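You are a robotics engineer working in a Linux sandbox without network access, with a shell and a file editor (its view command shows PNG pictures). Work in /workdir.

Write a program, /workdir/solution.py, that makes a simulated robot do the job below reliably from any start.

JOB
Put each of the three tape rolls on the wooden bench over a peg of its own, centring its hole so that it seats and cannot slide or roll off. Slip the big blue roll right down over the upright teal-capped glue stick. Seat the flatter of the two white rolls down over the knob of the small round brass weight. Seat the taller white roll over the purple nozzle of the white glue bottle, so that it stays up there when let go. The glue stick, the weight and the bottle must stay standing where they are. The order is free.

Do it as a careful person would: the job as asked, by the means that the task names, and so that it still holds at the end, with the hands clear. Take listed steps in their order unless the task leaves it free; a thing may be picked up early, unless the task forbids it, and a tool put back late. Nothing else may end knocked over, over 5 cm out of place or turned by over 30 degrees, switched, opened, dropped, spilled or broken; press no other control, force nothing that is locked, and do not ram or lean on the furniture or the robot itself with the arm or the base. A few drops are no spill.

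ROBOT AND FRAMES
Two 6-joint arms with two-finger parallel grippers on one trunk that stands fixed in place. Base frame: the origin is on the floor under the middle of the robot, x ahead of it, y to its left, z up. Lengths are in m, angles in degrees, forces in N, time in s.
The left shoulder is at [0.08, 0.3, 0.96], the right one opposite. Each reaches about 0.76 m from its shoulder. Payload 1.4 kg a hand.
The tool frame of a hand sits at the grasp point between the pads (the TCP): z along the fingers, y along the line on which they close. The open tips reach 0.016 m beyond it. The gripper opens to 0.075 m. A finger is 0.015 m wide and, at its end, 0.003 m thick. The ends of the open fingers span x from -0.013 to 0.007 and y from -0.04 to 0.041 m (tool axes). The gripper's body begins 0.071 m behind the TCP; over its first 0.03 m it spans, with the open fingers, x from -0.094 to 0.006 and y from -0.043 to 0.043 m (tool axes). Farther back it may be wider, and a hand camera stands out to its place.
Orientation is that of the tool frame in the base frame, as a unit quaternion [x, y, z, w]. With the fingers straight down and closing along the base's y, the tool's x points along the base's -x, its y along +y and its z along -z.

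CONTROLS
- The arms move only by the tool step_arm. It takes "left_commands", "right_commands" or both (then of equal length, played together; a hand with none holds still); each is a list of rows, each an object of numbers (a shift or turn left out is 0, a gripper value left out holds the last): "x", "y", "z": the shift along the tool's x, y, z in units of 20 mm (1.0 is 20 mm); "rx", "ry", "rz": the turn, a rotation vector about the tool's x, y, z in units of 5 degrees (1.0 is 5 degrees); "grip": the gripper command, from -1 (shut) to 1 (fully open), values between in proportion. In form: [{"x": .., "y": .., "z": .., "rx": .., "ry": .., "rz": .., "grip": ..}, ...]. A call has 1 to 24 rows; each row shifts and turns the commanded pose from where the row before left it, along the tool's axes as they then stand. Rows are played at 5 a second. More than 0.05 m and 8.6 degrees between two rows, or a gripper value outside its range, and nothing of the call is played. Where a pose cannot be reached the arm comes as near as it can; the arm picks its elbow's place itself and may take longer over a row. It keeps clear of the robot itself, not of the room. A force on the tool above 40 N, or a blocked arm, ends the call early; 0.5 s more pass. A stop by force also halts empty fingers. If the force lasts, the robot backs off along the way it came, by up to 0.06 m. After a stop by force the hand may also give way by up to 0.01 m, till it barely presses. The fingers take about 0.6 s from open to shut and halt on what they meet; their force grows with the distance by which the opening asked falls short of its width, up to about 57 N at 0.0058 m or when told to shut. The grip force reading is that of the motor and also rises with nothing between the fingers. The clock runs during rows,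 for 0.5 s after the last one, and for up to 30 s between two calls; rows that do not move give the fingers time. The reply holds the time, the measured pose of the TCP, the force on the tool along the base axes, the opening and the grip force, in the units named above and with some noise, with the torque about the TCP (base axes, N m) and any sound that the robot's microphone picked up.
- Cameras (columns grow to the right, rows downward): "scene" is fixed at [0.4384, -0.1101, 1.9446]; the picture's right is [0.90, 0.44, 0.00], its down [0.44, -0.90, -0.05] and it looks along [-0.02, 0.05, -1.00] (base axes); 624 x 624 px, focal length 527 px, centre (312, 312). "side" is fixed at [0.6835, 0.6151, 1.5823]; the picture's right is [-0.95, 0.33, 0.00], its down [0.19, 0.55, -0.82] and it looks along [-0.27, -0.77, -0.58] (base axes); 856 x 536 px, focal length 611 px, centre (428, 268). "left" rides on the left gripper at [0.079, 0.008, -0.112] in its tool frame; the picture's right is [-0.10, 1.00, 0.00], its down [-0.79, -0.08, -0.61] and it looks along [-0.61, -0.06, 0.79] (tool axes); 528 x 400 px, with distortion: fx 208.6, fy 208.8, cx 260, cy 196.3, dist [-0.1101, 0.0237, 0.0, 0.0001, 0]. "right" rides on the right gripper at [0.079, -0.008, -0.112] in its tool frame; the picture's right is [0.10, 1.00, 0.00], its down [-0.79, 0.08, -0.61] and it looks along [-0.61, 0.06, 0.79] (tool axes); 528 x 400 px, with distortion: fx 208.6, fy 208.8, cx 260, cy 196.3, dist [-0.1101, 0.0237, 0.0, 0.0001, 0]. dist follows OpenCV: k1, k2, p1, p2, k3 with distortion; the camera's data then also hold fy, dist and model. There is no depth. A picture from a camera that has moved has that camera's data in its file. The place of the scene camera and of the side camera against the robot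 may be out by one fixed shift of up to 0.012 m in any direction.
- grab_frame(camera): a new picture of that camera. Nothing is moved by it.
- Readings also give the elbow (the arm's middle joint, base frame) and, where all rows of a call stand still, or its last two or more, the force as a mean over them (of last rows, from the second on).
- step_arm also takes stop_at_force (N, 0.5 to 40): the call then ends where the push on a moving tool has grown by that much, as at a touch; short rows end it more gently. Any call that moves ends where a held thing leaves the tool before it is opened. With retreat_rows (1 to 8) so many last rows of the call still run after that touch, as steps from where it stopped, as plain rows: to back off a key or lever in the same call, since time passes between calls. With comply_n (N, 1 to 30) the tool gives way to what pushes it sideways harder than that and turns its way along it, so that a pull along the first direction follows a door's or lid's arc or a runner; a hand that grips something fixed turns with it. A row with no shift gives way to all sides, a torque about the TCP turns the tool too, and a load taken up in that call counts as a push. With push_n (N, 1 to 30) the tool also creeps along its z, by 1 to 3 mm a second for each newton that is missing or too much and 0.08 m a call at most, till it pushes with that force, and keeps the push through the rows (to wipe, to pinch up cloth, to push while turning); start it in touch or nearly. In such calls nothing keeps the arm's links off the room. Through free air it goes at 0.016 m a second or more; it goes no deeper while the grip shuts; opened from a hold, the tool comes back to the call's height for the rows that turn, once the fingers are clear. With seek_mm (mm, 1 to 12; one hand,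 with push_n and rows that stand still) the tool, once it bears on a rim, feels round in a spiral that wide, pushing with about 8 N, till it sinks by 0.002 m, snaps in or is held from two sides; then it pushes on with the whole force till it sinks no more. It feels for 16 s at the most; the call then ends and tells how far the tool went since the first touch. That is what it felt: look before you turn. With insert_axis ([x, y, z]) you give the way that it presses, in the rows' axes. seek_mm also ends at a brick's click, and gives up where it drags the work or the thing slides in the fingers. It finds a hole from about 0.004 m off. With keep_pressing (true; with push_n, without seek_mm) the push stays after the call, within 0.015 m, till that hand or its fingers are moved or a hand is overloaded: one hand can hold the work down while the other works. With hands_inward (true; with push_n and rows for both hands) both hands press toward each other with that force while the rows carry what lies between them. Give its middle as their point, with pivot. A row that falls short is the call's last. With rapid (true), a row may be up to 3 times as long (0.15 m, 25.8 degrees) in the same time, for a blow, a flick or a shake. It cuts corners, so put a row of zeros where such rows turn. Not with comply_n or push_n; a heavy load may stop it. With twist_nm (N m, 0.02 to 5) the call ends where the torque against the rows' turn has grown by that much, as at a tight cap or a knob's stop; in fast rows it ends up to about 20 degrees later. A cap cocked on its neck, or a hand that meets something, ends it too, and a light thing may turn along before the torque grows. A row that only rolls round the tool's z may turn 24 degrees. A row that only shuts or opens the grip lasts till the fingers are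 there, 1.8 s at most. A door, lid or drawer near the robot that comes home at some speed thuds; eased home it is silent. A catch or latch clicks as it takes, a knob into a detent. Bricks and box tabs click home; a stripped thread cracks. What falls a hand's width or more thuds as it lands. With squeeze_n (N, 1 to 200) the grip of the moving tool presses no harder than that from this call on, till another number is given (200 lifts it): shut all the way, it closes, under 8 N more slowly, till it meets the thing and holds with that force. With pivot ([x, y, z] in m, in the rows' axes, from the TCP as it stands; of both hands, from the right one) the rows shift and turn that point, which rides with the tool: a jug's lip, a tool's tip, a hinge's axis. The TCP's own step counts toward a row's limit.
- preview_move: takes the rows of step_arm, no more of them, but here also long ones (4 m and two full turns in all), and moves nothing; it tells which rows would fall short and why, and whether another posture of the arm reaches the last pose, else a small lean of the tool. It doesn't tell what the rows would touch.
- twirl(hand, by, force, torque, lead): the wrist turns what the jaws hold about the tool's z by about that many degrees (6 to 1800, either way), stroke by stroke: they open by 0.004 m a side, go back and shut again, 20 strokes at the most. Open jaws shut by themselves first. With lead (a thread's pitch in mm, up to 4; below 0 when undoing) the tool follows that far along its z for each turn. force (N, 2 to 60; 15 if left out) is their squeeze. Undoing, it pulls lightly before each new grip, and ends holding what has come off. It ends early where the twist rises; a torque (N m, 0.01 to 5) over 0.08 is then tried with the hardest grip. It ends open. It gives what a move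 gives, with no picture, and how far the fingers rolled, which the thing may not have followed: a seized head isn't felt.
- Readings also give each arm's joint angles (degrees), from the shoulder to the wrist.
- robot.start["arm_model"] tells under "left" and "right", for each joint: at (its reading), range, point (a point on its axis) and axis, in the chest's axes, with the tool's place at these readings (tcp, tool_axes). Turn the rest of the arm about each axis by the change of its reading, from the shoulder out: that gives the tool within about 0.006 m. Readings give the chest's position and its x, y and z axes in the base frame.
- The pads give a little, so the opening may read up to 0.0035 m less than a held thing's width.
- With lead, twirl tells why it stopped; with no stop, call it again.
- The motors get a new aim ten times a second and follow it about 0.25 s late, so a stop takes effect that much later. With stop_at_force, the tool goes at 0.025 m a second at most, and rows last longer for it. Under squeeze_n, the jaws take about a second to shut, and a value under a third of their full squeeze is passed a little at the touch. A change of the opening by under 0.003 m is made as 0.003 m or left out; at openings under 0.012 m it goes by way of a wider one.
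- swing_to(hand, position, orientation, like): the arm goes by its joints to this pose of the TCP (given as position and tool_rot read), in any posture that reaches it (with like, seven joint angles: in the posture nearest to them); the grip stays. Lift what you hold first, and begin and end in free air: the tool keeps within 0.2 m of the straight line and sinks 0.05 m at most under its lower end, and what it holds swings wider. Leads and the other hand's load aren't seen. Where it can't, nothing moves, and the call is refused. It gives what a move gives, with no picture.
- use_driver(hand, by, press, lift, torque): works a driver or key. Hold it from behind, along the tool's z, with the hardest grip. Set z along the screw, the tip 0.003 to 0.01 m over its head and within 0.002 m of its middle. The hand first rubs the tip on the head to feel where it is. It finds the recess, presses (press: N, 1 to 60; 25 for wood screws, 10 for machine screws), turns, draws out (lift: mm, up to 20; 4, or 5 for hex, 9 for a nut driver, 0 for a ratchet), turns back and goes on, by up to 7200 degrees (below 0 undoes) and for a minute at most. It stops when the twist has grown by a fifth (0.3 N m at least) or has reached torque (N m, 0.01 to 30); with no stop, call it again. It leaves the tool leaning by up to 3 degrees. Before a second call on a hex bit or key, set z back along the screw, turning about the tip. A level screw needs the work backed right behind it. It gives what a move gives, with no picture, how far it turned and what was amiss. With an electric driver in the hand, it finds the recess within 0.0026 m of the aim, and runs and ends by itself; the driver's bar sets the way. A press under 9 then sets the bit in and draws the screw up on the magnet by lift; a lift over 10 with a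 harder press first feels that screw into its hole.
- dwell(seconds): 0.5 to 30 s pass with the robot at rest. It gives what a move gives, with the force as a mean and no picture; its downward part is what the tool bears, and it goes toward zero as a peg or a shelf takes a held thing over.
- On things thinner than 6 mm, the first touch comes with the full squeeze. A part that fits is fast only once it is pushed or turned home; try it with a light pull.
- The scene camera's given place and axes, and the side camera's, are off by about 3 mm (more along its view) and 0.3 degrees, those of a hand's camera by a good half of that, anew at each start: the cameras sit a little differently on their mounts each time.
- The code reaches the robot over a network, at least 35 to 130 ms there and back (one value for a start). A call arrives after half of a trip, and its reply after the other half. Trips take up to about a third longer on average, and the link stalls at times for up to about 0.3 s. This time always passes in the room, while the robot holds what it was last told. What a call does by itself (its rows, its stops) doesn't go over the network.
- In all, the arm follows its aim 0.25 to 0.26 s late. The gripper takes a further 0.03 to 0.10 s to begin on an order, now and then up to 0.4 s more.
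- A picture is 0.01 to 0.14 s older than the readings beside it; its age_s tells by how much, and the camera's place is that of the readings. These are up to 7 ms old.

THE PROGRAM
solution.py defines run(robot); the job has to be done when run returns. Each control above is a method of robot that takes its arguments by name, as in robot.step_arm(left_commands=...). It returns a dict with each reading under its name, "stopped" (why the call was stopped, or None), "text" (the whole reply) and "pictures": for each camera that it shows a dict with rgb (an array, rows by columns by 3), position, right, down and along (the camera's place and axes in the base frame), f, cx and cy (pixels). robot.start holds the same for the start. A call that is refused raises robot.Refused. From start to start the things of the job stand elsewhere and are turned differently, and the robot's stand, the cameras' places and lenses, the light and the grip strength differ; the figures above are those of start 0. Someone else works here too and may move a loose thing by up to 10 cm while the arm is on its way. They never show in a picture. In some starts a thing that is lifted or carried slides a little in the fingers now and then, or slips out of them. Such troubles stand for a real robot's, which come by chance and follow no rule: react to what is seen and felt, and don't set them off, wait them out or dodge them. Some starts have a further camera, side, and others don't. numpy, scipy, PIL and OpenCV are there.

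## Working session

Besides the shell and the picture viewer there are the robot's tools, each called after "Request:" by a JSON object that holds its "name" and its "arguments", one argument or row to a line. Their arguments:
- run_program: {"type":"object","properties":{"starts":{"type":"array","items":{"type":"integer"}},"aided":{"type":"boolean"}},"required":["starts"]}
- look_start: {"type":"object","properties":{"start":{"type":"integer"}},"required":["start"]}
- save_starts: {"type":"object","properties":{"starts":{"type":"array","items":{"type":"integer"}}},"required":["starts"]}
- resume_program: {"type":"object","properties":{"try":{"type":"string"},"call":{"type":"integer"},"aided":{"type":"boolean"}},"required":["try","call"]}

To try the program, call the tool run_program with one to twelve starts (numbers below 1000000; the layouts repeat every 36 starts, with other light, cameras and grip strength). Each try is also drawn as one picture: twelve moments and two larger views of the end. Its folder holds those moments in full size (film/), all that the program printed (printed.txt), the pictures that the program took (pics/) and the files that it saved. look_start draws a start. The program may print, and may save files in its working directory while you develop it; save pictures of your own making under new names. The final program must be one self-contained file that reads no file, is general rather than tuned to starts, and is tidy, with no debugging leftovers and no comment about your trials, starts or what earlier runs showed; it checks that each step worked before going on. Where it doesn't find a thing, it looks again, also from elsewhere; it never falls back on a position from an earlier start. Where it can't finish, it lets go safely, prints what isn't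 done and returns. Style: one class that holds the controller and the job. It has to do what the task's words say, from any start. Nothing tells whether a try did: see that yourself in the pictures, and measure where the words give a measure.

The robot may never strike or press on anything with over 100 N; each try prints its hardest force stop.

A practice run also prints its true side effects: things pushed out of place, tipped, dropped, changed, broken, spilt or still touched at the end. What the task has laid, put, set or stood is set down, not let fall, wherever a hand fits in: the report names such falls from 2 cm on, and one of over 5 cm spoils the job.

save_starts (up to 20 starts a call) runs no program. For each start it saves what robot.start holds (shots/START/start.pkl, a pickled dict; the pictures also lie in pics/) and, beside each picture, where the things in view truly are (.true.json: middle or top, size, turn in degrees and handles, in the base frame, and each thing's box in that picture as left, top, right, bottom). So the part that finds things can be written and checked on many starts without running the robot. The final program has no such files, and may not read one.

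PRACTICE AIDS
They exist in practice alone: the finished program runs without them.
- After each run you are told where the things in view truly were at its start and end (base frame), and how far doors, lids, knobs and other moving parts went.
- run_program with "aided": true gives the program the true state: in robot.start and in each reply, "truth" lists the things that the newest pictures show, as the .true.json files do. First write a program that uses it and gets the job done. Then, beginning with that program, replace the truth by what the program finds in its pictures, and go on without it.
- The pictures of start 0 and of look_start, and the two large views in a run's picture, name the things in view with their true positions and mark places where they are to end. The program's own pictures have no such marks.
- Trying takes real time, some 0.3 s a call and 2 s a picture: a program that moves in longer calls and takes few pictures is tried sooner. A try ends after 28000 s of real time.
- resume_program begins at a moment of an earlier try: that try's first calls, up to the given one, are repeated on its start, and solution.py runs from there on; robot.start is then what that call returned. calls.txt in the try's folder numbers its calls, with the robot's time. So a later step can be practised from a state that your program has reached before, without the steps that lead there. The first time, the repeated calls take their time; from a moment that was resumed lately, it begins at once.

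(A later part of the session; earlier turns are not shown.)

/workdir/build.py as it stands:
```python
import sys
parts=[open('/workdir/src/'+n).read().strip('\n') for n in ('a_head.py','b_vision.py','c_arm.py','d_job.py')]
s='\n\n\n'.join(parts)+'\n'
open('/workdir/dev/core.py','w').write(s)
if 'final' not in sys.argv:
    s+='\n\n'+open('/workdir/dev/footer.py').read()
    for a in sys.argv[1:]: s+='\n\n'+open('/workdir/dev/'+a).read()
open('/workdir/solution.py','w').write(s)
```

```bash
cd /workdir && sed -n 1,420p src/d_job.py
```

```text
# ---------------------------------------------------------------- the job

class Job:
    """Sees, plans and moves. A step that doesn't work out raises RuntimeError."""

    def __init__(self, robot):
        self.robot = robot
        pictures = robot.start["pictures"]
        views = {c: make_view(pictures[c]) for c in ("scene", "side", *ARMS) if c in pictures}
        self.mounts = {camera: pose(view.eye, view.axes) for camera, view in views.items()}
        self.room = room_axes(views["scene"])
        self.wood = {}
        self.press = pose(10 * LEFT)
        self.hands = {}
        for arm in ARMS:
            tool = self.read_pose(robot.start, arm)
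            self.mounts[arm] = np.linalg.inv(tool) @ self.mounts[arm]
            self.hands[arm] = Record(command=tool, joints=solve_joints(arm, tool),
                                     opening=robot.start[f"{arm}_gripper_width"],
                                     bias=np.zeros(6), slack=JOINT_SLACK.copy(), way=np.zeros(6))
        unknowns = {(camera, kind): doubt for camera in views for kind, doubt
                    in (ARM_ERRORS if camera in ARMS else CAMERA_ERRORS).items()}
        unknowns.update({name: np.ones(3) for name in THINGS})
        ends = np.cumsum([len(doubt) for doubt in unknowns.values()])
        self.index = {key: slice(end - len(unknowns[key]), end) for key, end in zip(unknowns, ends)}
        self.state = np.zeros(ends[-1])
        self.covariance = np.diag(np.concatenate(list(unknowns.values())) ** 2)
        self.axes = {}
        self.whites_told_apart = 0.0
        self.unsettled = set()
        self.seated = set()
        self.load = None

    # ------------------------------------------------------------ estimates

    @staticmethod
    def read_pose(reply, arm):
        rotation = Rotation.from_quat(reply[f"{arm}_tool_rot"]).as_matrix()
        return pose(reply[f"{arm}_position"], rotation)

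    def arm_errors(self, arm, joints, state):
        """By how much the joint angles and the arm's place truly differ from the readings."""
        base, drift, offset, wobble, sag = (state[..., self.index[arm, kind]] for kind
                                            in ("base", "drift", "joints", "wobble", "sag"))
        return offset + wobble + sag * overhangs(arm, joints), base + drift

    def frames(self, arm, state):
        joints = self.hands[arm].joints
        angles, shift = self.arm_errors(arm, joints, state)
        return pose(shift) @ link_frames(arm, joints + angles)

    def tool(self, arm):
        return self.frames(arm, self.state)[-1]

    def postures(self, arm, tools):
        """The joint readings at which the tool truly has these poses, and the links' frames."""
        shift = self.arm_errors(arm, np.zeros(6), self.state)[1]
        joints = solve_joints(arm, pose(-shift) @ tools)
        readings = joints - self.arm_errors(arm, joints, self.state)[0]
        return readings, pose(shift) @ link_frames(arm, joints)

    def camera_pose(self, camera, state):
        shift, twist = (state[..., self.index[camera, kind]] for kind in ("shift", "turn"))
        mount = self.mounts[camera] @ pose(shift, turn(twist))
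        return self.frames(camera, state)[-1] @ mount if camera in ARMS else mount

    def thing(self, name):
        return placed(name, self.state[self.index[name]], self.axes[name])

    def things(self, but=None):
        return [self.thing(name) for name in THINGS if name in self.axes and name != but]

    def carried(self):
        frame = self.tool(self.load.arm) @ np.linalg.inv(self.load.grasp)
        return placed(self.load.name, frame[:3, 3], frame[:3, 2])

    def hold(self, roll):
        """Notes how the carried roll lies in the hand; the pads keep it square to them."""
        tool = self.tool(self.load.arm)
        aside = tool[:3, 1]
        ahead = unit(np.cross(aside, roll.axis))
        frame = pose(roll.foot, np.stack([ahead, aside, np.cross(ahead, aside)], 1))
        self.load.grasp = np.linalg.inv(frame) @ tool

    def take(self, arm, name):
        """Notes that the fingers have closed on this roll."""
        roll = self.thing(name)
        load = self.load = Record(arm=arm, name=name, home=roll.foot)
        self.hold(roll)
        load.grasp[1, 3] = np.sign(load.grasp[1, 3]) * PINCHES[name][0, 1]
        load.pinched = transform(load.grasp, PAD[None])[0]
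        self.unsettled.discard(name)
        del self.axes[name]

    def loosen(self, key, keep, doubt):
        """Lets the filter forget part of what it knows of one unknown."""
        part = self.index[key]
        self.state[part] *= keep
        self.covariance[part] *= keep
        self.covariance[:, part] *= keep
        self.covariance[part, part] += np.diag(np.square(doubt))

    def relocate(self, thing, doubt):
        self.loosen(thing.name, 0, doubt)
        self.state[self.index[thing.name]] = thing.foot
        self.axes[thing.name] = thing.axis

    def note_pose(self, arm, reading):
        hand = self.hands[arm]
        joints = solve_joints(arm, reading)
        keep = np.exp(-np.sqrt(norm(joints - hand.joints) / (20 * DEG)))
        hand.joints = joints
        for kind in ("wobble", "drift"):
            self.loosen((arm, kind), keep, np.sqrt(1 - keep ** 2) * np.array(ARM_ERRORS[kind]))

    def expect(self, measure):
        """The expected value of a function of the state, its slope and its covariance."""
        value = measure(self.state)
        slope = (measure(self.state + 1e-6 * np.eye(len(self.state))) - value).T / 1e-6
        return value, slope, slope @ self.covariance @ slope.T

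    def fuse(self, view, measure, seen, noise):
        """Takes a measurement from a view into the filter, unless it is far from the expected."""
        prior = self.state
        for _ in range(2):
            value, slope, spread = self.expect(measure)
            surprise = seen - value + slope @ (self.state - prior)
            inverse = np.linalg.inv(spread + noise)
            if surprise @ inverse @ surprise > 25:
                self.state = prior
                return False
            gain = self.covariance @ slope.T @ inverse
            self.state = prior + gain @ surprise
        self.covariance = self.covariance - gain @ (spread + noise) @ gain.T
        self.aim(view)
        return True

    def aim(self, view):
        frame = self.camera_pose(view.camera, self.state)
        view.eye, view.axes = frame[:3, 3], frame[:3, :3]

    def sighting(self, camera, name):
        """Where a thing lies in a camera's axes, as a function of the state."""
        def measure(state):
            frame = np.linalg.inv(self.camera_pose(camera, state))
            return transform(frame, state[..., None, self.index[name]])[..., 0, :]
        return measure

    def register(self, view, thing):
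        """Takes a fitted thing into the filter. A good fit may show that it has been nudged."""
        measurement = (self.sighting(view.camera, thing.name),
                       *in_camera(view, thing.foot, thing.covariance))
        taken = self.fuse(view, *measurement)
        if not taken and thing.support > 0.74:
            self.loosen(thing.name, 1, [4 * MM, 4 * MM, 4 * MM * (thing.name in self.unsettled)])
            taken = self.fuse(view, *measurement)
        if taken and view.camera in ARMS:
            self.axes[thing.name] = thing.axis
        return taken

    # ------------------------------------------------------------ looking

    def take_view(self, camera):
        view = make_view(self.robot.grab_frame(camera=camera)["pictures"][camera])
        view.camera = camera
        if camera in ARMS:
            reading = link_frames(camera, self.hands[camera].joints)[-1]
            self.mounts[camera] = np.linalg.inv(reading) @ pose(view.eye, view.axes)
        self.aim(view)
        for arm, hand in self.hands.items():
            if arm == camera:
                parts = hand_parts(hand.opening + 3 * MM, self.mounts[arm])[:-2]
                cover(view, [(transform(self.tool(arm), p), radius) for p, radius in parts], 0)
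            else:
                frames = self.frames(arm, self.state)
                cover(view, arm_parts(frames, hand.opening, self.mounts[arm]), 6 * MM)
        if view.eye[2] < BENCH:
            front = grid([-PRESS_TO_BENCH_EDGE], np.linspace(-0.5, 0.7, 60), [-0.1, 0])
            cover(view, [(transform(self.press, front), 0)], 2 * MM)
        if camera in ARMS:
            self.level(view)
        wood = wood_colour(view, self.screens(None))
        self.wood[camera] = self.wood.get(camera) if wood is None else wood
        analyse(view, self.wood[camera])
        if camera in ARMS and not self.load:
            self.gauge_fingers(view)
        return view

    def level(self, view):
        """Corrects a hand camera's direction by the straight edges of the room."""
        axes = view.axes

        def measure(state):
            return turn_of(self.camera_pose(view.camera, state)[..., :3, :3] @ axes.T)

        result = square_to_room(view, self.room, np.sqrt(np.trace(self.expect(measure)[2])))
        if result:
            self.fuse(view, measure, *result)

    def gauge_fingers(self, view):
        """Corrects a hand camera's place on its mount by where it sees the empty fingers."""
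        arm = view.camera

        def measure(state):
            tool = np.linalg.inv(self.camera_pose(arm, state)) @ self.frames(arm, state)[-1]
            return tool[..., :3, 3]

        result = find_fingers(view, self.tool(arm), self.hands[arm].opening)
        if result:
            self.fuse(view, measure, *in_camera(view, *result))

    def screens(self, name):
        """The things that may hide this one."""
        return self.things(but=name) + ([self.carried()] if self.load else [])

    def fit_at(self, view, name, model):
        """Fits a model where the named thing is expected."""
        spread = view.axes @ self.expect(self.sighting(view.camera, name))[2] @ view.axes.T
        guess = placed(model, self.thing(name).foot, self.axes[name])
        return fit(view, guess, spread + np.diag([1.5 * MM, 1.5 * MM, 0.3 * MM]) ** 2,
                   self.screens(name), 3 * DEG if name in self.unsettled else 1e-4)

    def tell_whites_apart(self, view):
        """Tries both shapes on each white roll, and swaps the names if the other fits better."""
        names = ["flat roll", "tall roll"]
        if self.whites_told_apart > 0.6 or not set(names) <= set(self.axes) - self.unsettled:
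            return
        for name, other in permutations(names):
            fits = [self.fit_at(view, name, model) for model in (name, other)]
            if all(fits) and any(f.found for f in fits):
                ray = view.eye - fits[0].foot
                difference = 0.012 * norm(ray[:2]) * view.focal[0] / norm(ray) ** 2
                lead = fits[0].support - fits[1].support
                self.whites_told_apart += lead * min(difference / 8, 1)
        if self.whites_told_apart < 0:
            self.whites_told_apart *= -1
            self.index.update(zip(names, [self.index[name] for name in reversed(names)]))

    def seek(self, view, name):
        """Looks for a thing all over the bench, and moves its estimate there if it shows."""
        others = self.screens(name)
        alike = [t for t in others if t.shape.colour == SHAPES[name].colour]

        def vacant(thing):
            u, v, _ = transform(np.linalg.inv(self.press), thing.foot[None])[0]
            top = thing.foot + 0.9 * thing.shape.height * thing.axis
            rays = [unit(t.foot + t.shape.height * t.axis - view.eye) for t in alike]
            return ((u < -PRESS[1, 0] or abs(v) > PRESS[0, 1] + 0.1 * (name == "weight"))
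                    and all(norm(np.cross(ray, top - view.eye)) > 0.02 for ray in rays))

        def merit(f):
            plain = f and f.found and f.match > 0.5 and f.share > 0.45 and vacant(f)
            return f.support + 0.3 * (f.match - 1) - 0.1 * tilt_of(f.axis) if plain else 0

        guesses = [guess for guess in search(view, name) if vacant(guess)]
        spread = np.diag([4 * MM, 4 * MM, MM]) ** 2
        level = max((fit(view, guess, spread, others) for guess in guesses), key=merit, default=None)
        doubtful = guesses[:2] if name in PEG_OF and merit(level) < 0.75 else []
        askew = max((f for guess in doubtful for f in fits_askew(view, guess, others)),
                    key=merit, default=None)
        if merit(askew) > merit(level) + 0.15:
            self.relocate(askew, [0.05, 0.05, 8 * MM])
            self.unsettled.add(name)
            return self.register(view, askew)
        if merit(level):
            self.relocate(placed(name, [*level.foot[:2], BENCH]), [0.05, 0.05, 0.3 * MM])
            self.unsettled.discard(name)
            return self.register(view, level)
        return False

    def watch_load(self, view):
        """Measures how the roll lies in the fingers. False if it isn't seen there."""
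        load, expected, tool = self.load, self.carried(), self.tool(self.load.arm)
        pad, axes = transform(tool, PAD[None])[0], tool[:3, :3]
        sliding = axes * np.square([2 * MM, 0.2 * MM, 2 * MM]) @ axes.T
        best, roll = 0.42, None
        for tilt, slide in [(0, 0.1)] + [(tilt, 2) for tilt in (0, 10, -10, 20, -20, 30, -30)]:
            twist = turn_about(axes[:, 1], tilt * DEG)
            guess = placed(load.name, pad + twist @ (expected.foot - pad), twist @ expected.axis)
            result = fit(view, guess, slide * sliding, self.things(), 6 * DEG)
            if result:
                change = norm(result.foot - expected.foot) / 0.04 + norm(result.axis - expected.axis)
                if result.support - min(change / 2, 0.13) > best:
                    best, roll = result.support - min(change / 2, 0.13), result
            if best > 0.75 and not tilt:
                break
        if roll:
            # What the picture tells poorly is taken from where the roll was pinched.
            self.hold(roll)
            slid = transform(tool @ np.linalg.inv(load.grasp), load.pinched[None])[0] - pad
            doubt = roll.covariance + np.outer(axes[:, 1], axes[:, 1]) * roll.shape.roughness ** 2
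            roll.foot -= doubt @ np.linalg.solve(doubt + sliding, slid)
            self.hold(roll)
        return roll is not None

    def look(self, camera, wanted=()):
        """Updates the estimates from a new picture. Tells which things are seen and which hidden.

        Wanted things that aren't where they are expected are searched for.
        """
        view = self.take_view(camera)
        if camera == "scene":
            middle = find_press(view, self.room)
            self.press = self.press if middle is None else pose(middle, self.room)
        self.tell_whites_apart(view)
        seen, hidden = set(), {self.load.name} if self.load else set()
        for thing in sorted(self.things(), key=lambda t: norm(t.foot - view.eye)):
            result = self.fit_at(view, thing.name, thing.name)
            if result and result.found and self.register(view, result):
                seen.add(thing.name)
            elif not result or result.share < 0.6:
                hidden.add(thing.name)
        missing = [name for name in THINGS if name in wanted and name not in seen | hidden]
        if {"flat roll", "tall roll"} <= set(missing):
            self.whites_told_apart = 0.0
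        seen |= {name for name in missing if self.seek(view, name)}
        if self.load and self.load.arm == camera and self.watch_load(view):
            seen.add(self.load.name)
        self.seated = {roll for roll in (self.seated | seen) & self.unsettled if self.on_peg(roll)}
        return Record(seen=seen, hidden=hidden)

    def on_peg(self, name):
        roll, handling = self.thing(name), HANDLING[name]
        off = roll.foot - self.thing(PEG_OF[name]).foot - handling.seat * UP
        return norm(off[:2]) < handling.play + 8 * MM and abs(off[2]) < 7 * MM

    def look_round(self, wanted):
        """Goes through the cameras until these things have been seen. Gives those that weren't."""
        wanted = set(wanted)
        for camera in self.mounts:
            if wanted:
                wanted -= self.look(camera, () if camera in ARMS and self.load else wanted).seen
        return wanted

    def survey(self):
        """Makes sure of all things, if need be from over the bench. Gives those not found."""
        def unfinished(names):
            return set(names) - self.seated - {PEG_OF[roll] for roll in self.seated}

        lost = unfinished(self.look_round(THINGS))
        for arm in reversed(ARMS):
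            for bearing, pitch in ((0, 45), (35, 45), (60, 45), (20, 70), (-20, 55)):
                if lost:
                    self.travel(arm, self.lookout(arm, bearing * DEG, 0.33, 0.27, pitch * DEG))
                    lost = unfinished(lost - self.look(arm, lost).seen)
            self.park(arm)
        return lost

    # ------------------------------------------------------------ moving

    def send(self, arm, rows, command, **options):
        """Plays rows that end at this commanded pose, and takes in the readings."""
        hand = self.hands[arm]
        reply = self.robot.step_arm(**{f"{arm}_commands": rows}, **options)
        reading = self.read_pose(reply, arm)
        self.note_pose(arm, reading)
        hand.command = reading if reply["stopped"] else command
        hand.opening = reply[f"{arm}_gripper_width"]
        load = self.load
        if load and load.arm == arm and hand.opening < HANDLING[load.name].width - 10 * MM:
            self.load = None
            raise RuntimeError(f"the {load.name} has left the fingers")
        if reply["stopped"]:
            raise RuntimeError(f"the {arm} arm was stopped: {reply['stopped']}")

    def set_fingers(self, arm, width):
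        rows = [{"grip": float(2 * width / FULL_OPENING - 1)}, {"x": 0.0}]
        self.send(arm, rows, self.hands[arm].command, squeeze_n=SQUEEZE)

    def play(self, arm, goals):
        """Commands these poses one after another."""
        goals, rows, command = list(goals), [], self.hands[arm].command
        while goals:
            step = np.linalg.inv(command) @ goals[0]
            shift, twist = step[:3, 3], turn_of(step[:3, :3])
            parts = int(max(norm(shift) / 0.045, norm(twist) / (8 * DEG))) + 1
            shift, twist = (shift / parts).round(4), twist / parts
            command = command @ pose(shift, turn(twist))
            values = np.r_[shift / 0.02, twist / (5 * DEG)].tolist()
            rows.append(dict(zip(("x", "y", "z", "rx", "ry", "rz"), values)))
            if parts == 1:
                goals.pop(0)
            if len(rows) == 24 or not goals:
                self.send(arm, rows, command)
                rows = []

    def follow(self, arm, tools, free=True):
        """Takes the tool through these poses. Each joint is led by the lag that friction causes.

        The lead is taken back at the end, so that the arm doesn't creep on. The lag is learnt
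        from the moves that end in free air.
        """
        hand = self.hands[arm]
        before = previous = hand.joints
        aims, way = [solve_joints(arm, hand.command)], np.zeros(6)
        for joints in self.postures(arm, tools)[0]:
            moving = (np.abs(joints - previous) > LEAST_STEP) | (np.sign(joints - previous) == way)
            way = np.where(moving, np.sign(joints - previous), way)
            previous = np.where(moving, joints, previous)
            aims.append(np.where(moving, joints + hand.bias + way * hand.slack, aims[-1]))
        aims = np.array([*aims[1:], aims[-1], aims[-1], aims[-1] - way * hand.slack])
        self.play(arm, link_frames(arm, aims.clip(*JOINT_LIMITS.T))[-1])
        lag = solve_joints(arm, hand.command) - hand.joints
        miss = 0.7 * free * np.abs(way) * (lag - hand.bias)
        turned_back = (way == -hand.way) & (norm(hand.joints - before) < 8 * DEG)
        hand.slack = np.clip(hand.slack + way * miss / 2 * turned_back, 0.1 * DEG, 2 * DEG)
        hand.bias = np.clip(hand.bias + np.where(turned_back, miss / 2, miss), -4 * DEG, 4 * DEG)
        hand.way = np.where(way * free != 0, way, hand.way)

    def move(self, arm, goal, free=True):
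        self.follow(arm, straight_path(self.tool(arm), goal, 0.012), free)

    def settle(self, arm, goal, tolerance):
        """Moves to a pose, and again while it is missed by more than (ahead, aside, up)."""
        aside = unit(goal[:3, 1] * [1, 1, 0])
        for _ in range(4):
            self.move(arm, goal)
            miss = np.array([np.cross(aside, UP), aside, UP]) @ (goal - self.tool(arm))[:3, 3]
            if (np.abs(miss) < tolerance).all():
                break
```

```bash
cd /workdir && sed -n 421,1000p src/d_job.py
```

```text
    def lift(self, arm, height):
        """Raises the hand straight up, by this much or as far as it reaches."""
        path = straight_path(self.tool(arm), pose(height * UP) @ self.tool(arm), 0.012)
        margins = joint_margins(self.postures(arm, path)[0]).min(-1)
        self.follow(arm, path[:max(np.cumprod(margins > 0).sum(), 1)])

    def gaps(self, arm, tools, opening, things, load=None):
        """The joint readings for these poses, and the clearances of the arm and its load there."""
        readings, frames = self.postures(arm, tools)
        parts = arm_parts(frames, opening, self.mounts[arm])
        if load:
            parts.append((transform(tools @ np.linalg.inv(load.grasp), rim_points(load.name)), 0))
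        return readings, clearances(parts, things, self.press)

    def route(self, arm, goal):
        """The shortest way that keeps clear of everything, by way of two stations.

        A roll is carried low and slowly, and if possible over bare bench, in case it drops.
        """
        load = self.load if self.load and self.load.arm == arm else None
        ends, scene = (self.tool(arm), goal), (self.hands[arm].opening, self.things(), load)
        needed = np.minimum(self.gaps(arm, np.stack(ends), *scene)[1].min(0) - 2 * MM, 0.022)

        def length(a, b):
            return norm((a - b)[:3, 3])

        def cost(a, b):
            path = straight_path(a, b, 0.02)
            readings, gaps = self.gaps(arm, path, *scene)
            risk = self.hazard(path).mean() if load else 0
            return (length(a, b) * (1 + risk) + 40 * np.maximum(needed - gaps.min(0), 0).sum()
                    + 200 * max(1 * DEG - joint_margins(readings).min(), 0))

        def stations(end):
            back = unit((SHOULDER[arm] - end[:3, 3]) * [1, 1, 0])
            shifts = product((0, 0.02, 0.045, 0.085, 0.125, 0.165, 0.2), (0, 0.05, 0.12))
            spots = [pose(up * UP + inward * back) @ end for up, inward in shifts]
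            return [(cost(end, spot), spot) for spot in spots]

        options = [(a + b, one, two) for (a, one), (b, two) in product(*map(stations, ends))]
        least, corners = np.inf, None
        for legs, one, two in sorted(options, key=lambda o: o[0] + length(*o[1:])):
            if legs + length(one, two) < least:
                total = legs + cost(one, two)
                if total < least:
                    least, corners = total, (ends[0], one, two, goal)
        return np.concatenate([straight_path(a, b, 0.018 if load else 0.03)
                               for a, b in zip(corners, corners[1:])])

    def hazard(self, tools):
        """How badly the carried roll would land from these poses: on things or off the bench."""
        feet = (tools @ np.linalg.inv(self.load.grasp))[:, :3, 3]
        gaps = [norm((feet - t.foot)[:, :2]) - t.shape.columns[0, 0] - SHAPES[self.load.name].radius
                for t in self.things()]
        gaps.append(-before_bench(self.press, feet) - 0.03)
        return 2 * np.clip(1 - np.array(gaps) / 0.025, 0, 1).sum(0)

    def travel(self, arm, goal):
        self.follow(arm, self.route(arm, goal))

    @staticmethod
    def lookout(arm, bearing, reach, height, pitch):
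        """A pose for looking, with the arm turned by bearing toward the other side."""
        heading = swivel(UP, bearing if arm == "right" else -bearing)
        return (pose([*SHOULDER[arm][:2], BENCH + height]) @ heading @ pose(reach * AHEAD)
                @ swivel(LEFT, np.pi - pitch))

    def park(self, arm):
        goal = self.lookout(arm, 0, 0.21, 0.2, 30 * DEG)
        if norm((goal - self.tool(arm))[:3, 3]) > 0.03:
            self.travel(arm, goal)

    # ------------------------------------------------------------ planning

    def rate(self, arm, place, stations, grasps, opening, things):
        """Rates coming down to a roll's place by these stations, for each grasp.

        Gives the costs, and the headings at which they are least.
        """
        out, swings = place[:3, 3] - SHOULDER[arm], np.arange(-70, 71, 10) * DEG
        headings = swivel(UP, np.arctan2(out[1], out[0]) + swings)
        tools = (place @ headings)[:, None] @ stations[:, None, None] @ grasps
        margins = joint_margins(self.postures(arm, tools)[0]).min(0)
        reachable = margins.min(-1) > 2 * DEG
        costs = np.full(reachable.shape, np.inf)
        if reachable.any():
            gaps = self.gaps(arm, tools[:, reachable], opening, things)[1].min(0)
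            strain = np.exp(-margins[reachable] / (9 * DEG)) @ [6, 6, 18, 6, 6, 6]
            costs[reachable] = crowding(gaps) + strain
        costs += (swings[:, None] / (45 * DEG)) ** 2
        return costs.min(0), headings[costs.argmin(0)]

    def rate_seat(self, arm, name, grasps, things):
        """As rate, for the place on the peg; the headings come with a shift from the seat.

        To gain room or reach, a wide roll may sit off centre, and a roll that is round its peg
        may be let go a little over its seat.
        """
        handling = HANDLING[name]
        seat = self.thing(PEG_OF[name]).foot + handling.seat * UP
        shifts = np.concatenate([circle(r, z, 8 if r else 1) for r in (0, 6 * MM, 12 * MM, 17 * MM)
                                 for z in np.array([0, 6, 12, 17, 21]) * MM if r < 0.7 * handling.play])
        rims = (seat + shifts * [1, 1, 0])[:, None] + rim_points(name)
        extra = crowding(clearances([(rims, 0)], things, self.press)[..., 1:])
        extra += (norm(shifts) / (8 * MM)) ** 2 + 2 * shifts[:, 2] / MM
        costs, places, rated = np.full(len(grasps), np.inf), np.zeros_like(grasps), 0
        for i in np.argsort(extra):
            if extra[i] > costs.min() or rated == 9:
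                break
            heights = np.linspace(shifts[i, 2], handling.top, 3)
            stations = descent(name, np.r_[heights, handling.top + HEADROOM])
            cost, headings = self.rate(arm, pose(seat + shifts[i] * [1, 1, 0]), stations, grasps,
                                       handling.release, things)
            better = cost + extra[i] < costs
            costs[better] = cost[better] + extra[i]
            places[better] = pose(shifts[i]) @ headings[better]
            rated += cost.min() < COST_LIMIT
        return costs, places

    def plan(self, name, before):
        """The best arm and grasp for a roll, once the rolls named in before are on their pegs."""
        things = [placed(t.name, self.thing(PEG_OF[t.name]).foot + HANDLING[t.name].seat * UP)
                  if t.name in before else t for t in self.things(but=name)]
        handling, roll, pitches = HANDLING[name], self.thing(name), np.arange(12, 80, 3) * DEG
        tilt = tilt_to(roll.axis if tilt_of(roll.axis) > 3 * DEG else UP)
        best = Record(cost=np.inf)
        for pinch, arm in product(PINCHES[name], ARMS):
            shortfall = 2 * max(-pinch[0], 0) / MM
            if shortfall > best.cost:
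                break
            grasps = grasps_of(name, pitches, pinch)
            picks, headings = self.rate(arm, pose(roll.foot, tilt), straight_down(), grasps,
                                        handling.approach, things)
            seats = self.rate_seat(arm, name, grasps, things)[0] + (pitches / (45 * DEG)) ** 2
            costs = picks + shortfall + (seats + ((pitches - pitches[:, None]) / (4 * DEG)) ** 2).min(1)
            if costs.min() < best.cost:
                hold = pose(rotation=tilt) @ (headings @ grasps)[costs.argmin()]
                best = Record(cost=costs.min(), arm=arm, name=name, hold=hold, roll=roll)
        return best

    def choose(self, names):
        """The plan for the roll to do next, in the order that leaves the most room for all."""
        plan = lru_cache(maxsize=None)(self.plan)
        orders = [[plan(name, frozenset(order[:i])) for i, name in enumerate(order)]
                  for order in permutations(names)]
        orders = [plans for plans in orders if plans and plans[0].cost < COST_LIMIT]
        if not orders:
            return None
        return min(orders, key=lambda plans: round(sum(min(p.cost, COST_LIMIT) for p in plans), 1))[0]

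    def plan_seat(self):
        """Decides where on its peg the carried roll is to be let go, and how it leans there."""
        load = self.load
        leans = (np.arange(-3, 7) if ENTRY_LEAN[load.name] else np.arange(-15, 22, 3)) * DEG
        slants = slanted(HANDLING[load.name].ledge, leans)
        costs, places = self.rate_seat(load.arm, load.name, slants @ load.grasp, self.things())
        costs += (leans / (4 * DEG)) ** 2
        if costs.min() > COST_LIMIT:
            raise RuntimeError(f"the {PEG_OF[load.name]} can't be reached with this grasp")
        load.place, load.slant = places[costs.argmin()], slants[costs.argmin()]
        load.lowest, load.place[2, 3] = load.place[2, 3], 0
        load.planned_grasp = load.grasp

    # ------------------------------------------------------------ handling the rolls

    def pick(self, plan):
        arm, name, handling = plan.arm, plan.name, HANDLING[plan.name]

        def over_roll(height):
            return pose(self.thing(name).foot + height * UP) @ plan.hold

        self.set_fingers(arm, handling.approach)
        self.travel(arm, over_roll(0.075))
        for height in (0.035, 0.01, 0):
            sight, roll = self.look(arm, [name]), self.thing(name)
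            if (name not in sight.seen | sight.hidden or norm(roll.foot - plan.roll.foot) > 0.015
                    or norm(roll.axis - plan.roll.axis) > 6 * DEG):
                raise RuntimeError(f"the {name} doesn't lie as it did")
            self.settle(arm, over_roll(height), np.array([2, 2, 1.2]) * MM + height / 2)
        self.set_fingers(arm, 0)
        if abs(self.hands[arm].opening - handling.width) > 6 * MM:
            self.set_fingers(arm, handling.approach)
            raise RuntimeError(f"the fingers missed the {name}")
        self.take(arm, name)
        self.lift(arm, 0.035)
        self.look(arm)

    def over_seat(self, height, ahead=0.0):
        """The carried roll's planned pose at a height over its seat."""
        load = self.load
        seat = self.thing(PEG_OF[load.name]).foot + HANDLING[load.name].seat * UP
        return (pose(seat) @ load.place @ pose(ahead * AHEAD) @ descent(load.name, height)
                @ load.slant)

    def height(self):
        return self.carried().foot[2] - self.over_seat(0)[2, 3]

    def bring(self, frame, free=True):
        """Moves the carried roll straight to a pose."""
        self.move(self.load.arm, frame @ self.load.grasp, free)

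    def carry(self, height, ahead):
        """Takes the roll over its peg, with a look at both just before. False if one is amiss."""
        load, peg = self.load, self.thing(PEG_OF[self.load.name])
        self.plan_seat()
        path = self.route(load.arm, self.over_seat(height, ahead) @ load.grasp)
        apart = norm((path @ np.linalg.inv(load.grasp))[:, :2, 3] - peg.foot[:2])
        stop = np.cumprod(apart > SHAPES[load.name].radius + 0.04).sum()
        if stop:
            self.follow(load.arm, path[:stop])
            if self.look_round({peg.name} - self.look(load.arm).seen):
                return False
            self.plan_seat()
        self.travel(load.arm, self.over_seat(height, ahead) @ load.grasp)
        return True

    def centre(self, ahead):
        """Brings the roll's hole just over the peg, by sight. False if that doesn't work out."""
        load, handling = self.load, HANDLING[self.load.name]
        tolerance = np.array([1.6, 1, 2.5]) * MM + handling.play / 20
        for count in range(8):
            if not {load.name, PEG_OF[load.name]} <= self.look(load.arm).seen:
                return False
            if norm(turn_of(load.grasp[:3, :3].T @ load.planned_grasp[:3, :3])) > 5 * DEG:
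                return False
            target = self.over_seat(handling.top + 7 * MM + handling.play / 5, ahead)
            miss = (target[:3, 3] - self.carried().foot) @ load.place[:3, :3]
            if (np.abs(miss) < tolerance * max(count / 3, 1)).all():
                return True
            if miss[2] < -12 * MM:
                self.bring(pose(6 * MM * UP) @ target)
            self.settle(load.arm, target @ load.grasp, tolerance)
        return False

    def thread(self, ahead):
        """Presses the roll lightly down over the top of the peg. False if it stays on top."""
        load, top = self.load, HANDLING[self.load.name].top
        heights = top - np.array([-3, 0, 3, 6, 8, 9, 10, 10]) * MM
        shares = (1, 1, 1, 1, 0.7, 0.4, 0.1, -0.15)
        path = [self.over_seat(top, ahead * share) for share in shares]
        self.follow(load.arm, pose(np.outer(heights - top, UP)) @ path @ load.grasp, free=False)
        return self.height() < top - 2 * MM

    def lower(self):
        """Slides the threaded roll down its peg. Where it catches, it is eased this way and that."""
        load, close_fit = self.load, bool(ENTRY_LEAN[self.load.name])
        if close_fit:
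            load.place[:2, 3] += (self.carried().foot - self.over_seat(self.height())[:3, 3])[:2]
        easings = cycle(np.array([(-1.5, 0, 0), (0.5, 1.2, 0), (0, -2.4, 0), (1, 1.2, 0)]) * MM)
        before = np.inf
        for _ in range(10):
            left = self.height() - load.lowest
            if left < 1.5 * MM or before < 5 * MM:
                break
            if before - left < 2.5 * MM:
                load.place = load.place @ pose(next(easings))
                self.bring(self.over_seat(self.height() + 1.5 * MM), free=False)
            before, rest = left, max(left - 0.04, 0.4 * left - 3 * MM, -MM)
            self.bring(self.over_seat(load.lowest + rest, -MM * close_fit),
                       free=rest > 0 and not close_fit)

    def let_go(self, floor, rise):
        """Opens the fingers over what the roll is to rest on, and draws the hand straight up."""
        arm, roll = self.load.arm, self.carried()
        self.load = None
        doubt = [2 * MM, 2 * MM, 1.5 * MM + abs(roll.foot[2] - floor) / 2]
        self.relocate(placed(roll.name, [*roll.foot[:2], floor]), doubt)
        self.unsettled.add(roll.name)
        self.set_fingers(arm, HANDLING[roll.name].release)
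        self.lift(arm, rise)

    def seat(self):
        arm, name, peg = self.load.arm, self.load.name, PEG_OF[self.load.name]
        rise = HANDLING[name].top + HEADROOM
        for ahead in np.array([-5.5, -7, -5.5, -9, -4, -7]) * MM * bool(ENTRY_LEAN[name]):
            if self.look_round([peg]):
                raise RuntimeError(f"the {peg} is not to be seen")
            if self.carry(rise, ahead) and self.centre(ahead) and self.thread(ahead):
                self.lower()
                self.let_go(BENCH + HANDLING[name].seat, rise + 0.015)
                self.look(arm)
                return
            self.lift(arm, max(rise - self.height(), 0))
            self.loosen(peg, 1, [MM, MM, 0])
        raise RuntimeError(f"the {name} doesn't go over the {peg}")

    def put_back(self):
        """Sets the carried roll down where it was taken from."""
        load, leans = self.load, np.arange(-30, 31, 3) * DEG
        self.look(load.arm)
        slants = slanted(SHAPES[load.name].radius, leans)
        costs, headings = self.rate(load.arm, pose(load.home), straight_down(), slants @ load.grasp,
                                    HANDLING[load.name].release, self.things())
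        home = pose(load.home) @ (headings @ slants)[np.argmin(costs + (leans / (4 * DEG)) ** 2)]
        self.travel(load.arm, pose(0.04 * UP) @ home @ load.grasp)
        for height in (0.01, 0.001):
            self.look(load.arm)
            self.bring(pose(height * UP) @ home)
        self.let_go(load.home[2], 0.06)

    def attempt(self, step, *arguments):
        """Runs a step and tells whether it worked."""
        try:
            step(*arguments)
        except (RuntimeError, self.robot.Refused) as trouble:
            print(f"Setback: {trouble}.")
            return False
        return True

    def work(self):
        self.look("scene", THINGS)
        for arm in ARMS:
            self.lift(arm, 0.12)
            self.park(arm)
        for arm in ARMS:
            self.look(arm)
        tries = dict.fromkeys(PEG_OF, 0)
        while True:
            lost = self.survey()
            plan = self.choose([roll for roll, peg in PEG_OF.items() if tries[roll] < 5
                                and roll not in self.seated and not {roll, peg} & lost])
            if plan is None:
                break
            tries[plan.name] += 1
            if not (self.attempt(self.pick, plan) and self.attempt(self.seat)):
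                self.attempt(self.lift, plan.arm, 0.04)
                if self.load:
                    self.attempt(self.put_back)
            self.attempt(self.park, plan.arm)
        for roll, peg in PEG_OF.items():
            if roll not in self.seated:
                print(f"Not done: the {roll} is not on the {peg}.")


def run(robot):
    Job(robot).work()
```

```bash
cd /workdir && cat dev/footer.py && ls dev runs && cat dev/lg.sh && cat dev/ed.py && cat dev/sh.py
```

```text
import pickle, time, traceback, copy
np.set_printoptions(precision=1, suppress=True, linewidth=200)
NAMES={"blue roll":"masking tape","glue stick":"glue stick","flat roll":"narrow tape roll","weight":"brass paper weight","tall roll":"medium tape roll","bottle":"glue bottle"}
LOG=[]
def log(*a): LOG.append(' '.join(str(x) for x in a))
class Spy:
    def __init__(s,robot):
        s.r=robot; s.Refused=robot.Refused; s.start=robot.start; s.calls=[]; s.truth={}; s.n=0; s.t=0; s.pics=0; s.note('start',{},robot.start)
    def note(s,fn,k,r):
        c=dict(r); c['pictures']={n:{a:b for a,b in p.items() if a!='rgb'} for n,p in (r.get('pictures') or {}).items()}
        s.calls.append((fn,k,c)); s.t=r.get('t',s.t)
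        for x in r.get('truth') or []: s.truth[x['name']]=x
    def __getattr__(s,fn):
        def f(**k):
            s.n+=1; s.pics+=fn=='grab_frame'
            try: r=getattr(s.r,fn)(**k)
            except s.Refused as e:
                s.calls.append((fn,k,{'refused':str(e)})); raise
            s.note(fn,k,r); return r
        return f
_fit=fit
FITS=[]
def fit(view,guess,*a,**k):
    r=_fit(view,guess,*a,**k); FITS.append((guess,r)); return r
class Dev(Job):
    moves=[]
    snaps=[]
    hook=None
    def err(s,t):
        x=s.robot.truth.get(NAMES[t.name])
        return '' if x is None else str(((t.foot+t.axis*t.shape.height/2-x['centre'])*1e3).round(1))
    def take_view(s,c):
        s.view=super().take_view(c); return s.view
    def fuse(s,view,measure,seen,noise):
        v,_,sp=s.expect(measure); d=seen-v; m=d@np.linalg.inv(sp+noise)@d
        s.chi.append('%.0f'%m); return super().fuse(view,measure,seen,noise)
    def look(s,camera,wanted=()):
        s.snaps.append((s.robot.n+1,camera,list(wanted),copy.deepcopy({k:v for k,v in s.__dict__.items() if k not in ('robot','view')})))
        FITS.clear(); s.chi=[]; sight=super().look(camera,wanted); seen=sight.seen
        last={g.name:r for g,r in FITS}
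        if s.load: last[s.load.name]=max([r for g,r in FITS if r and g.name==s.load.name],key=lambda r:r.support,default=None)
        log('#%d'%s.robot.n,'look',camera,' '.join('%s%s:%.2f/%.1f/%.1f'%('' if n in seen else '!',n[:4],r.support,r.match,r.share) for n,r in last.items() if r).replace('0.','.'),'chi',','.join(s.chi))
        if s.load and s.load.arm==camera:
            g=np.linalg.inv(s.load.grasp); c=s.carried(); o=''
            if PEG_OF[c.name] in s.axes:
                p=s.thing(PEG_OF[c.name]); o='rel %s'%((c.foot-p.foot)*1e3)+(' err %s %s'%(s.err(c),s.err(p)) if s.robot.truth else '')
            log('      inhand',g[:3,3]*1e3,'pitch %.1f side %.1f tilt %.1f'%(np.arctan2(-g[0,2],-g[2,2])/DEG,g[1,2]/DEG,tilt_of(c.axis)/DEG),o)
        if Dev.hook: Dev.hook(s,seen)
        return sight
    def follow(s,arm,tools,*a,**k):
        h=s.hands[arm]; q0=h.joints; c0=solve_joints(arm,h.command); t0=s.tool(arm); want=s.postures(arm,tools)[0][-1]
        super().follow(arm,tools,*a,**k)
        e=(link_frames(arm,h.joints)[-1]-link_frames(arm,want)[-1])[:3,3]; Y=turn_about(UP,h.joints[0])
        s.moves.append((s.robot.n,arm,q0,c0,want,h.joints,solve_joints(arm,h.command),s.load.name if s.load else None))
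        log('#%d'%s.robot.n,'move',arm,len(tools),(tools[-1]-t0)[:3,3]@Y*1e3,'off',e@Y*1e3)
    def send(s,arm,rows,*a,**o):
        try: super().send(arm,rows,*a,**o)
        finally:
            if 'grip' in rows[0]: log('#%d'%s.robot.n,'grip',arm,rows[0],s.hands[arm].opening)
    def choose(s,names):
        t=time.time(); p=super().choose(names)
        if p: log('PLAN',p.name,p.arm,'cost %.1f pitch %.0f heading %.0f'%(p.cost,np.arccos(-p.hold[2,2])/DEG,np.arctan2(-p.hold[0,1],p.hold[1,1])/DEG),'%.1fs'%(time.time()-t),[(t.name[:4],s.err(t)) for t in s.things()] if s.robot.truth else '')
        return p
    def attempt(s,step,*a):
        log('STEP',step.__name__); ok=super().attempt(step,*a)
        if not ok: log('FAILED',step.__name__); print('  at call',s.robot.n,step.__name__)
        return ok
def run(robot):
    spy=Spy(robot); t=time.time()
    try:
        job=Dev(spy); job.work()
    except Exception:
        print(traceback.format_exc()[-1500:])
    finally:
        print('calls',spy.n,'pics',spy.pics,'t',spy.t,'real %.0f'%(time.time()-t))
        open('log.txt','w').write('\n'.join(LOG)+'\n')
        pickle.dump((spy.calls,Dev.moves,Dev.snaps),open('calls.pkl','wb'))
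dev:
core.py
e1.py
e10.py
e2.py
e3.py
e4.py
e5.py
e6.py
e7.py
e8.py
e9.py
ed.py
footer.py
lg.sh
lib0.py
mv.py
poses4.pkl
rel.py
replay.pkl
replay.py
roc.npy
rp.py
rq.py
rs.py
rv.py
sh.py
t1.py
t10.py
t11.py
t12.py
t13.py
t14.py
t15.py
t16.py
t17.py
t18.py
t19.py
t2.py
t20.py
t21.py
t3.py
t4.py
t5.py
t6.py
t7.py
t8.py
t9.py
vis0.py
x1.py
x2.py
x3.py

runs:
003_start0
004_start0
005_start0
005_start36
006_start0
007_start0
008_start1
008_start2
008_start3
008_start4
009_start1
009_start3
009_start4
010_start1
010_start10
010_start3
010_start4
010_start5
010_start6
010_start7
010_start9
011_start10
011_start11
011_start12
011_start13
011_start14
011_start15
011_start16
011_start17
011_start18
011_start19
011_start5
011_start9
012_start0
012_start2
012_start20
012_start21
012_start22
012_start23
012_start24
012_start25
012_start26
012_start27
012_start28
012_start8
013_start8
014_start29
014_start30
014_start31
014_start32
014_start33
014_start34
014_start35
014_start44
014_start8
014_start80
015_start44
015_start8
015_start80
016_start44
016_start8
016_start80
#!/usr/bin/env python3
# condensed log: lg.sh run from to [f = full]
import sys,re
run=sys.argv[1]; a,b=(int(x) for x in (sys.argv[2:4] or (0,9999))); n=0; full='f' in sys.argv; keep=(); out=''
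P={'blue':'glue','flat':'weig','tall':'bott'}
for l in open(f'/workdir/runs/{run}/log.txt'):
    m=re.match(r'#(\d+)',l)
    if m: n=int(m.group(1))
    if l.startswith('PLAN'): keep=(l[5:9],P[l[5:9]]); l=l.split('[')[0]
    if not a<=n<=b: continue
    if ' look ' in l and not full and keep:
        w=l.split(); l=' '.join([w[0],w[2]]+[x for x in w[3:] if x.lstrip('!')[:4] in keep]+([w[-1]] if re.search(r'\d\d',w[-1]) and 'chi' in l else []))
    l=re.sub(r' +',' ',l.rstrip()).replace('[ ','[').replace(' ]',']').replace('/1.0/1.0','').replace('/1.0','/1').replace('right','R').replace('left','L').replace(' move','').replace('inhand','in').replace('pitch ','p').replace('side ','s').replace('tilt ','t')
    l=re.sub(r'(?<!\d)0\.(?=\d)','.',l)
    out+=(l if l.startswith(' in') else '\n'+l)
print(out)
class F:
    def __init__(s,p): s.p='/workdir/'+p; s.s=open(s.p).read()
    def __enter__(s): return s
    def __exit__(s,t,*a):
        if t is None: open(s.p,'w').write(s.s)
    def rep(s,a,b):
        assert s.s.count(a)==1,(s.s.count(a),a); s.s=s.s.replace(a,b)
    def all(s,a,b):
        assert a in s.s,a; s.s=s.s.replace(a,b)
    def between(s,a,b,new):
        i=s.s.index(a); j=s.s.index(b,i) if b else len(s.s); s.s=s.s[:i]+new+s.s[j:]
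import sys; sys.path+=['/workdir/dev']
from rp import *
ims=[]; mode=sys.argv[1]
for a in sys.argv[2:]:
    if '_' in a: r=Run(a.replace('_','_start')); continue
    j=r.look(int(a))
    if 'v' in mode: print(' '.join(' '.join(LOG).split()))
    box=(185,90,150,150) if 'z' in mode else (110,50,300,200) if 'm' in mode else None
    ims.append(draw(j,3 if 'z' in mode else 2 if 'm' in mode else 1,box,'n' not in mode))
mont(ims,min(len(ims),4 if 'z' in mode else 3),'/workdir/v/a.png',400 if 'z' in mode else 528)
```

```bash
cd /workdir && python3 build.py && tail -5 solution.py && cat dev/rel.py dev/mv.py dev/t13.py
```

```text
        print(traceback.format_exc()[-1500:])
    finally:
        print('calls',spy.n,'pics',spy.pics,'t',spy.t,'real %.0f'%(time.time()-t))
        open('log.txt','w').write('\n'.join(LOG)+'\n')
        pickle.dump((spy.calls,Dev.moves,Dev.snaps),open('calls.pkl','wb'))
import sys; sys.path+=['/workdir/dev']
from rp import *
roll=sys.argv[1]+' roll'
for d in sorted(sum((glob.glob('/workdir/runs/'+a+'*') for a in sys.argv[2:]),[])):
    r=Run(os.path.basename(d)); o=[]; prev=None; last=None; h=HANDLING[roll]
    for n,(fn,k,c) in enumerate(r.calls):
        t={x['name']:x for x in c.get('truth') or []}
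        if fn=='step_arm' and NAMES[roll] in t and NAMES[PEG_OF[roll]] in t:
            a,b=t[NAMES[roll]],t[NAMES[PEG_OF[roll]]]; e=(np.array(a['centre'])-b['centre'])*1e3; z=(a['centre'][2]-BENCH-SHAPES[roll].height/2)*1e3
            rows=k.get('left_commands') or k['right_commands']; g='grip' in rows[0]
            if norm(e[:2])<h.play*1e3+9 and z<(h.seat+h.top)*1e3+11:
                s='%.0f,%.0f,%.0f/%d%s'%(e[0],e[1],z,a['tilt'],'' if prev is None or prev==b['centre'] else '*'); prev=b['centre']
                if s!=last: o.append(('G' if g else '')+('#%d:'%n if g or not o else '')+s)
                last=s.rstrip('*')
    print(d[-7:],' '.join(o).replace('-0','0'),'ry',(a['yaw']-b['yaw'])%360,'wy',b['yaw'])
# mv.py prefix.. : moves of things that are not in the hand
import sys; sys.path+=['/workdir/dev']
from rp import *
for d in sorted(sum((glob.glob('/workdir/runs/'+a+'*') for a in sys.argv[1:]),[])):
    r=Run(os.path.basename(d)); last={}; o=[]; held=None
    for n,(fn,k,c) in enumerate(r.calls):
        if fn=='step_arm':
            arm='left' if 'left_commands' in k else 'right'; row=k[arm+'_commands'][0]
        for x in c.get('truth') or []:
            nm=x['name']
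            if nm not in NAMES.values(): continue
            p=np.array(x['centre']); dist=min(norm(p-c[a+'_position']) for a in ARMS) if 'left_position' in c else -1
            if nm in last and norm(p-last[nm][0])>.0045 and not (held and 'tape' in nm and dist<.08):
                o.append('#%d-%d%s %s %s t%d hand %.0f'%(last[nm][1],n,'G' if fn=='step_arm' and 'grip' in row else '',nm[:6],((p-last[nm][0])*1e3).round().astype(int),x['tilt'],dist*1e3))
            last[nm]=p,n
        if fn=='step_arm' and 'grip' in row: held=row['grip']==-1
    if o: print(os.path.basename(d),' | '.join(o))
import sys,pickle,json,time; sys.path+=['.']
from solution import *
class R: Refused=KeyError
for s in (map(int,sys.argv[1:]) if sys.argv[1:] else range(36)):
    r=R(); r.start=pickle.load(open(f'shots/{s}/start.pkl','rb'))
    t={x['name']:np.array(x['centre']) for x in json.load(open(f'shots/{s}/pics/000_scene.true.json'))['things']}
    j=Job(r)
    for n in THINGS: j.relocate(placed(n,[*t[NAMES[n]][:2],BENCH]),[.001]*3)
    j.press=pose(np.r_[t['light pad'][:2]+[.21,-.6],BENCH])
    todo=list(PEG_OF); o=[]; t0=time.time()
    while todo:
        p=j.choose(todo)
        if p is None: o.append('NONE '+str([(n,j.plan(n,()).cost) for n in todo])); break
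        todo.remove(p.name); n=p.name; hd=np.arctan2(-p.hold[0,1],p.hold[1,1])
        j.load=Record(arm=p.arm,name=n,grasp=swivel(UP,-hd)@p.hold); foot=j.thing(n).foot; del j.axes[n]
        def mg(T,op):
            q,g=j.gaps(p.arm,T,op,j.things()); g[3:5,0]=1
            if n!='blue roll': g[3:5,2+[x.name for x in j.things()].index(PEG_OF[n])]+=.02
            return '%.0f'%(g.min()*1e3),q
        g1,_=mg(pose(foot)@p.hold,HANDLING[n].approach)
        try: j.plan_seat(); seat=pose(-j.thing(PEG_OF[n]).foot)@j.over_seat(j.load.lowest)
        except RuntimeError as e: o.append(str(e)); break
        T=pose(j.thing(PEG_OF[n]).foot)@seat@j.load.grasp; g2,q=mg(T,HANDLING[n].release)
        o.append('%s %s c%.0f p%.0f l%.0f o%.0f e%.0f g%s/%s d%.0f'%(n[0],p.arm[0].upper(),p.cost,np.arccos(-p.hold[2,2])/DEG,tilt_of(seat[:3,2])/DEG,norm(seat[:2,3])*1e3,q[2]/DEG,g1,g2,j.load.lowest*1e3))
        j.relocate(placed(n,j.thing(PEG_OF[n]).foot+seat[:3,3]),[.001]*3); j.load=None
    print(s,' | '.join(o).replace(' l0','').replace(' o0','').replace(' d0',''),'%.0fs'%(time.time()-t0),flush=True)
```

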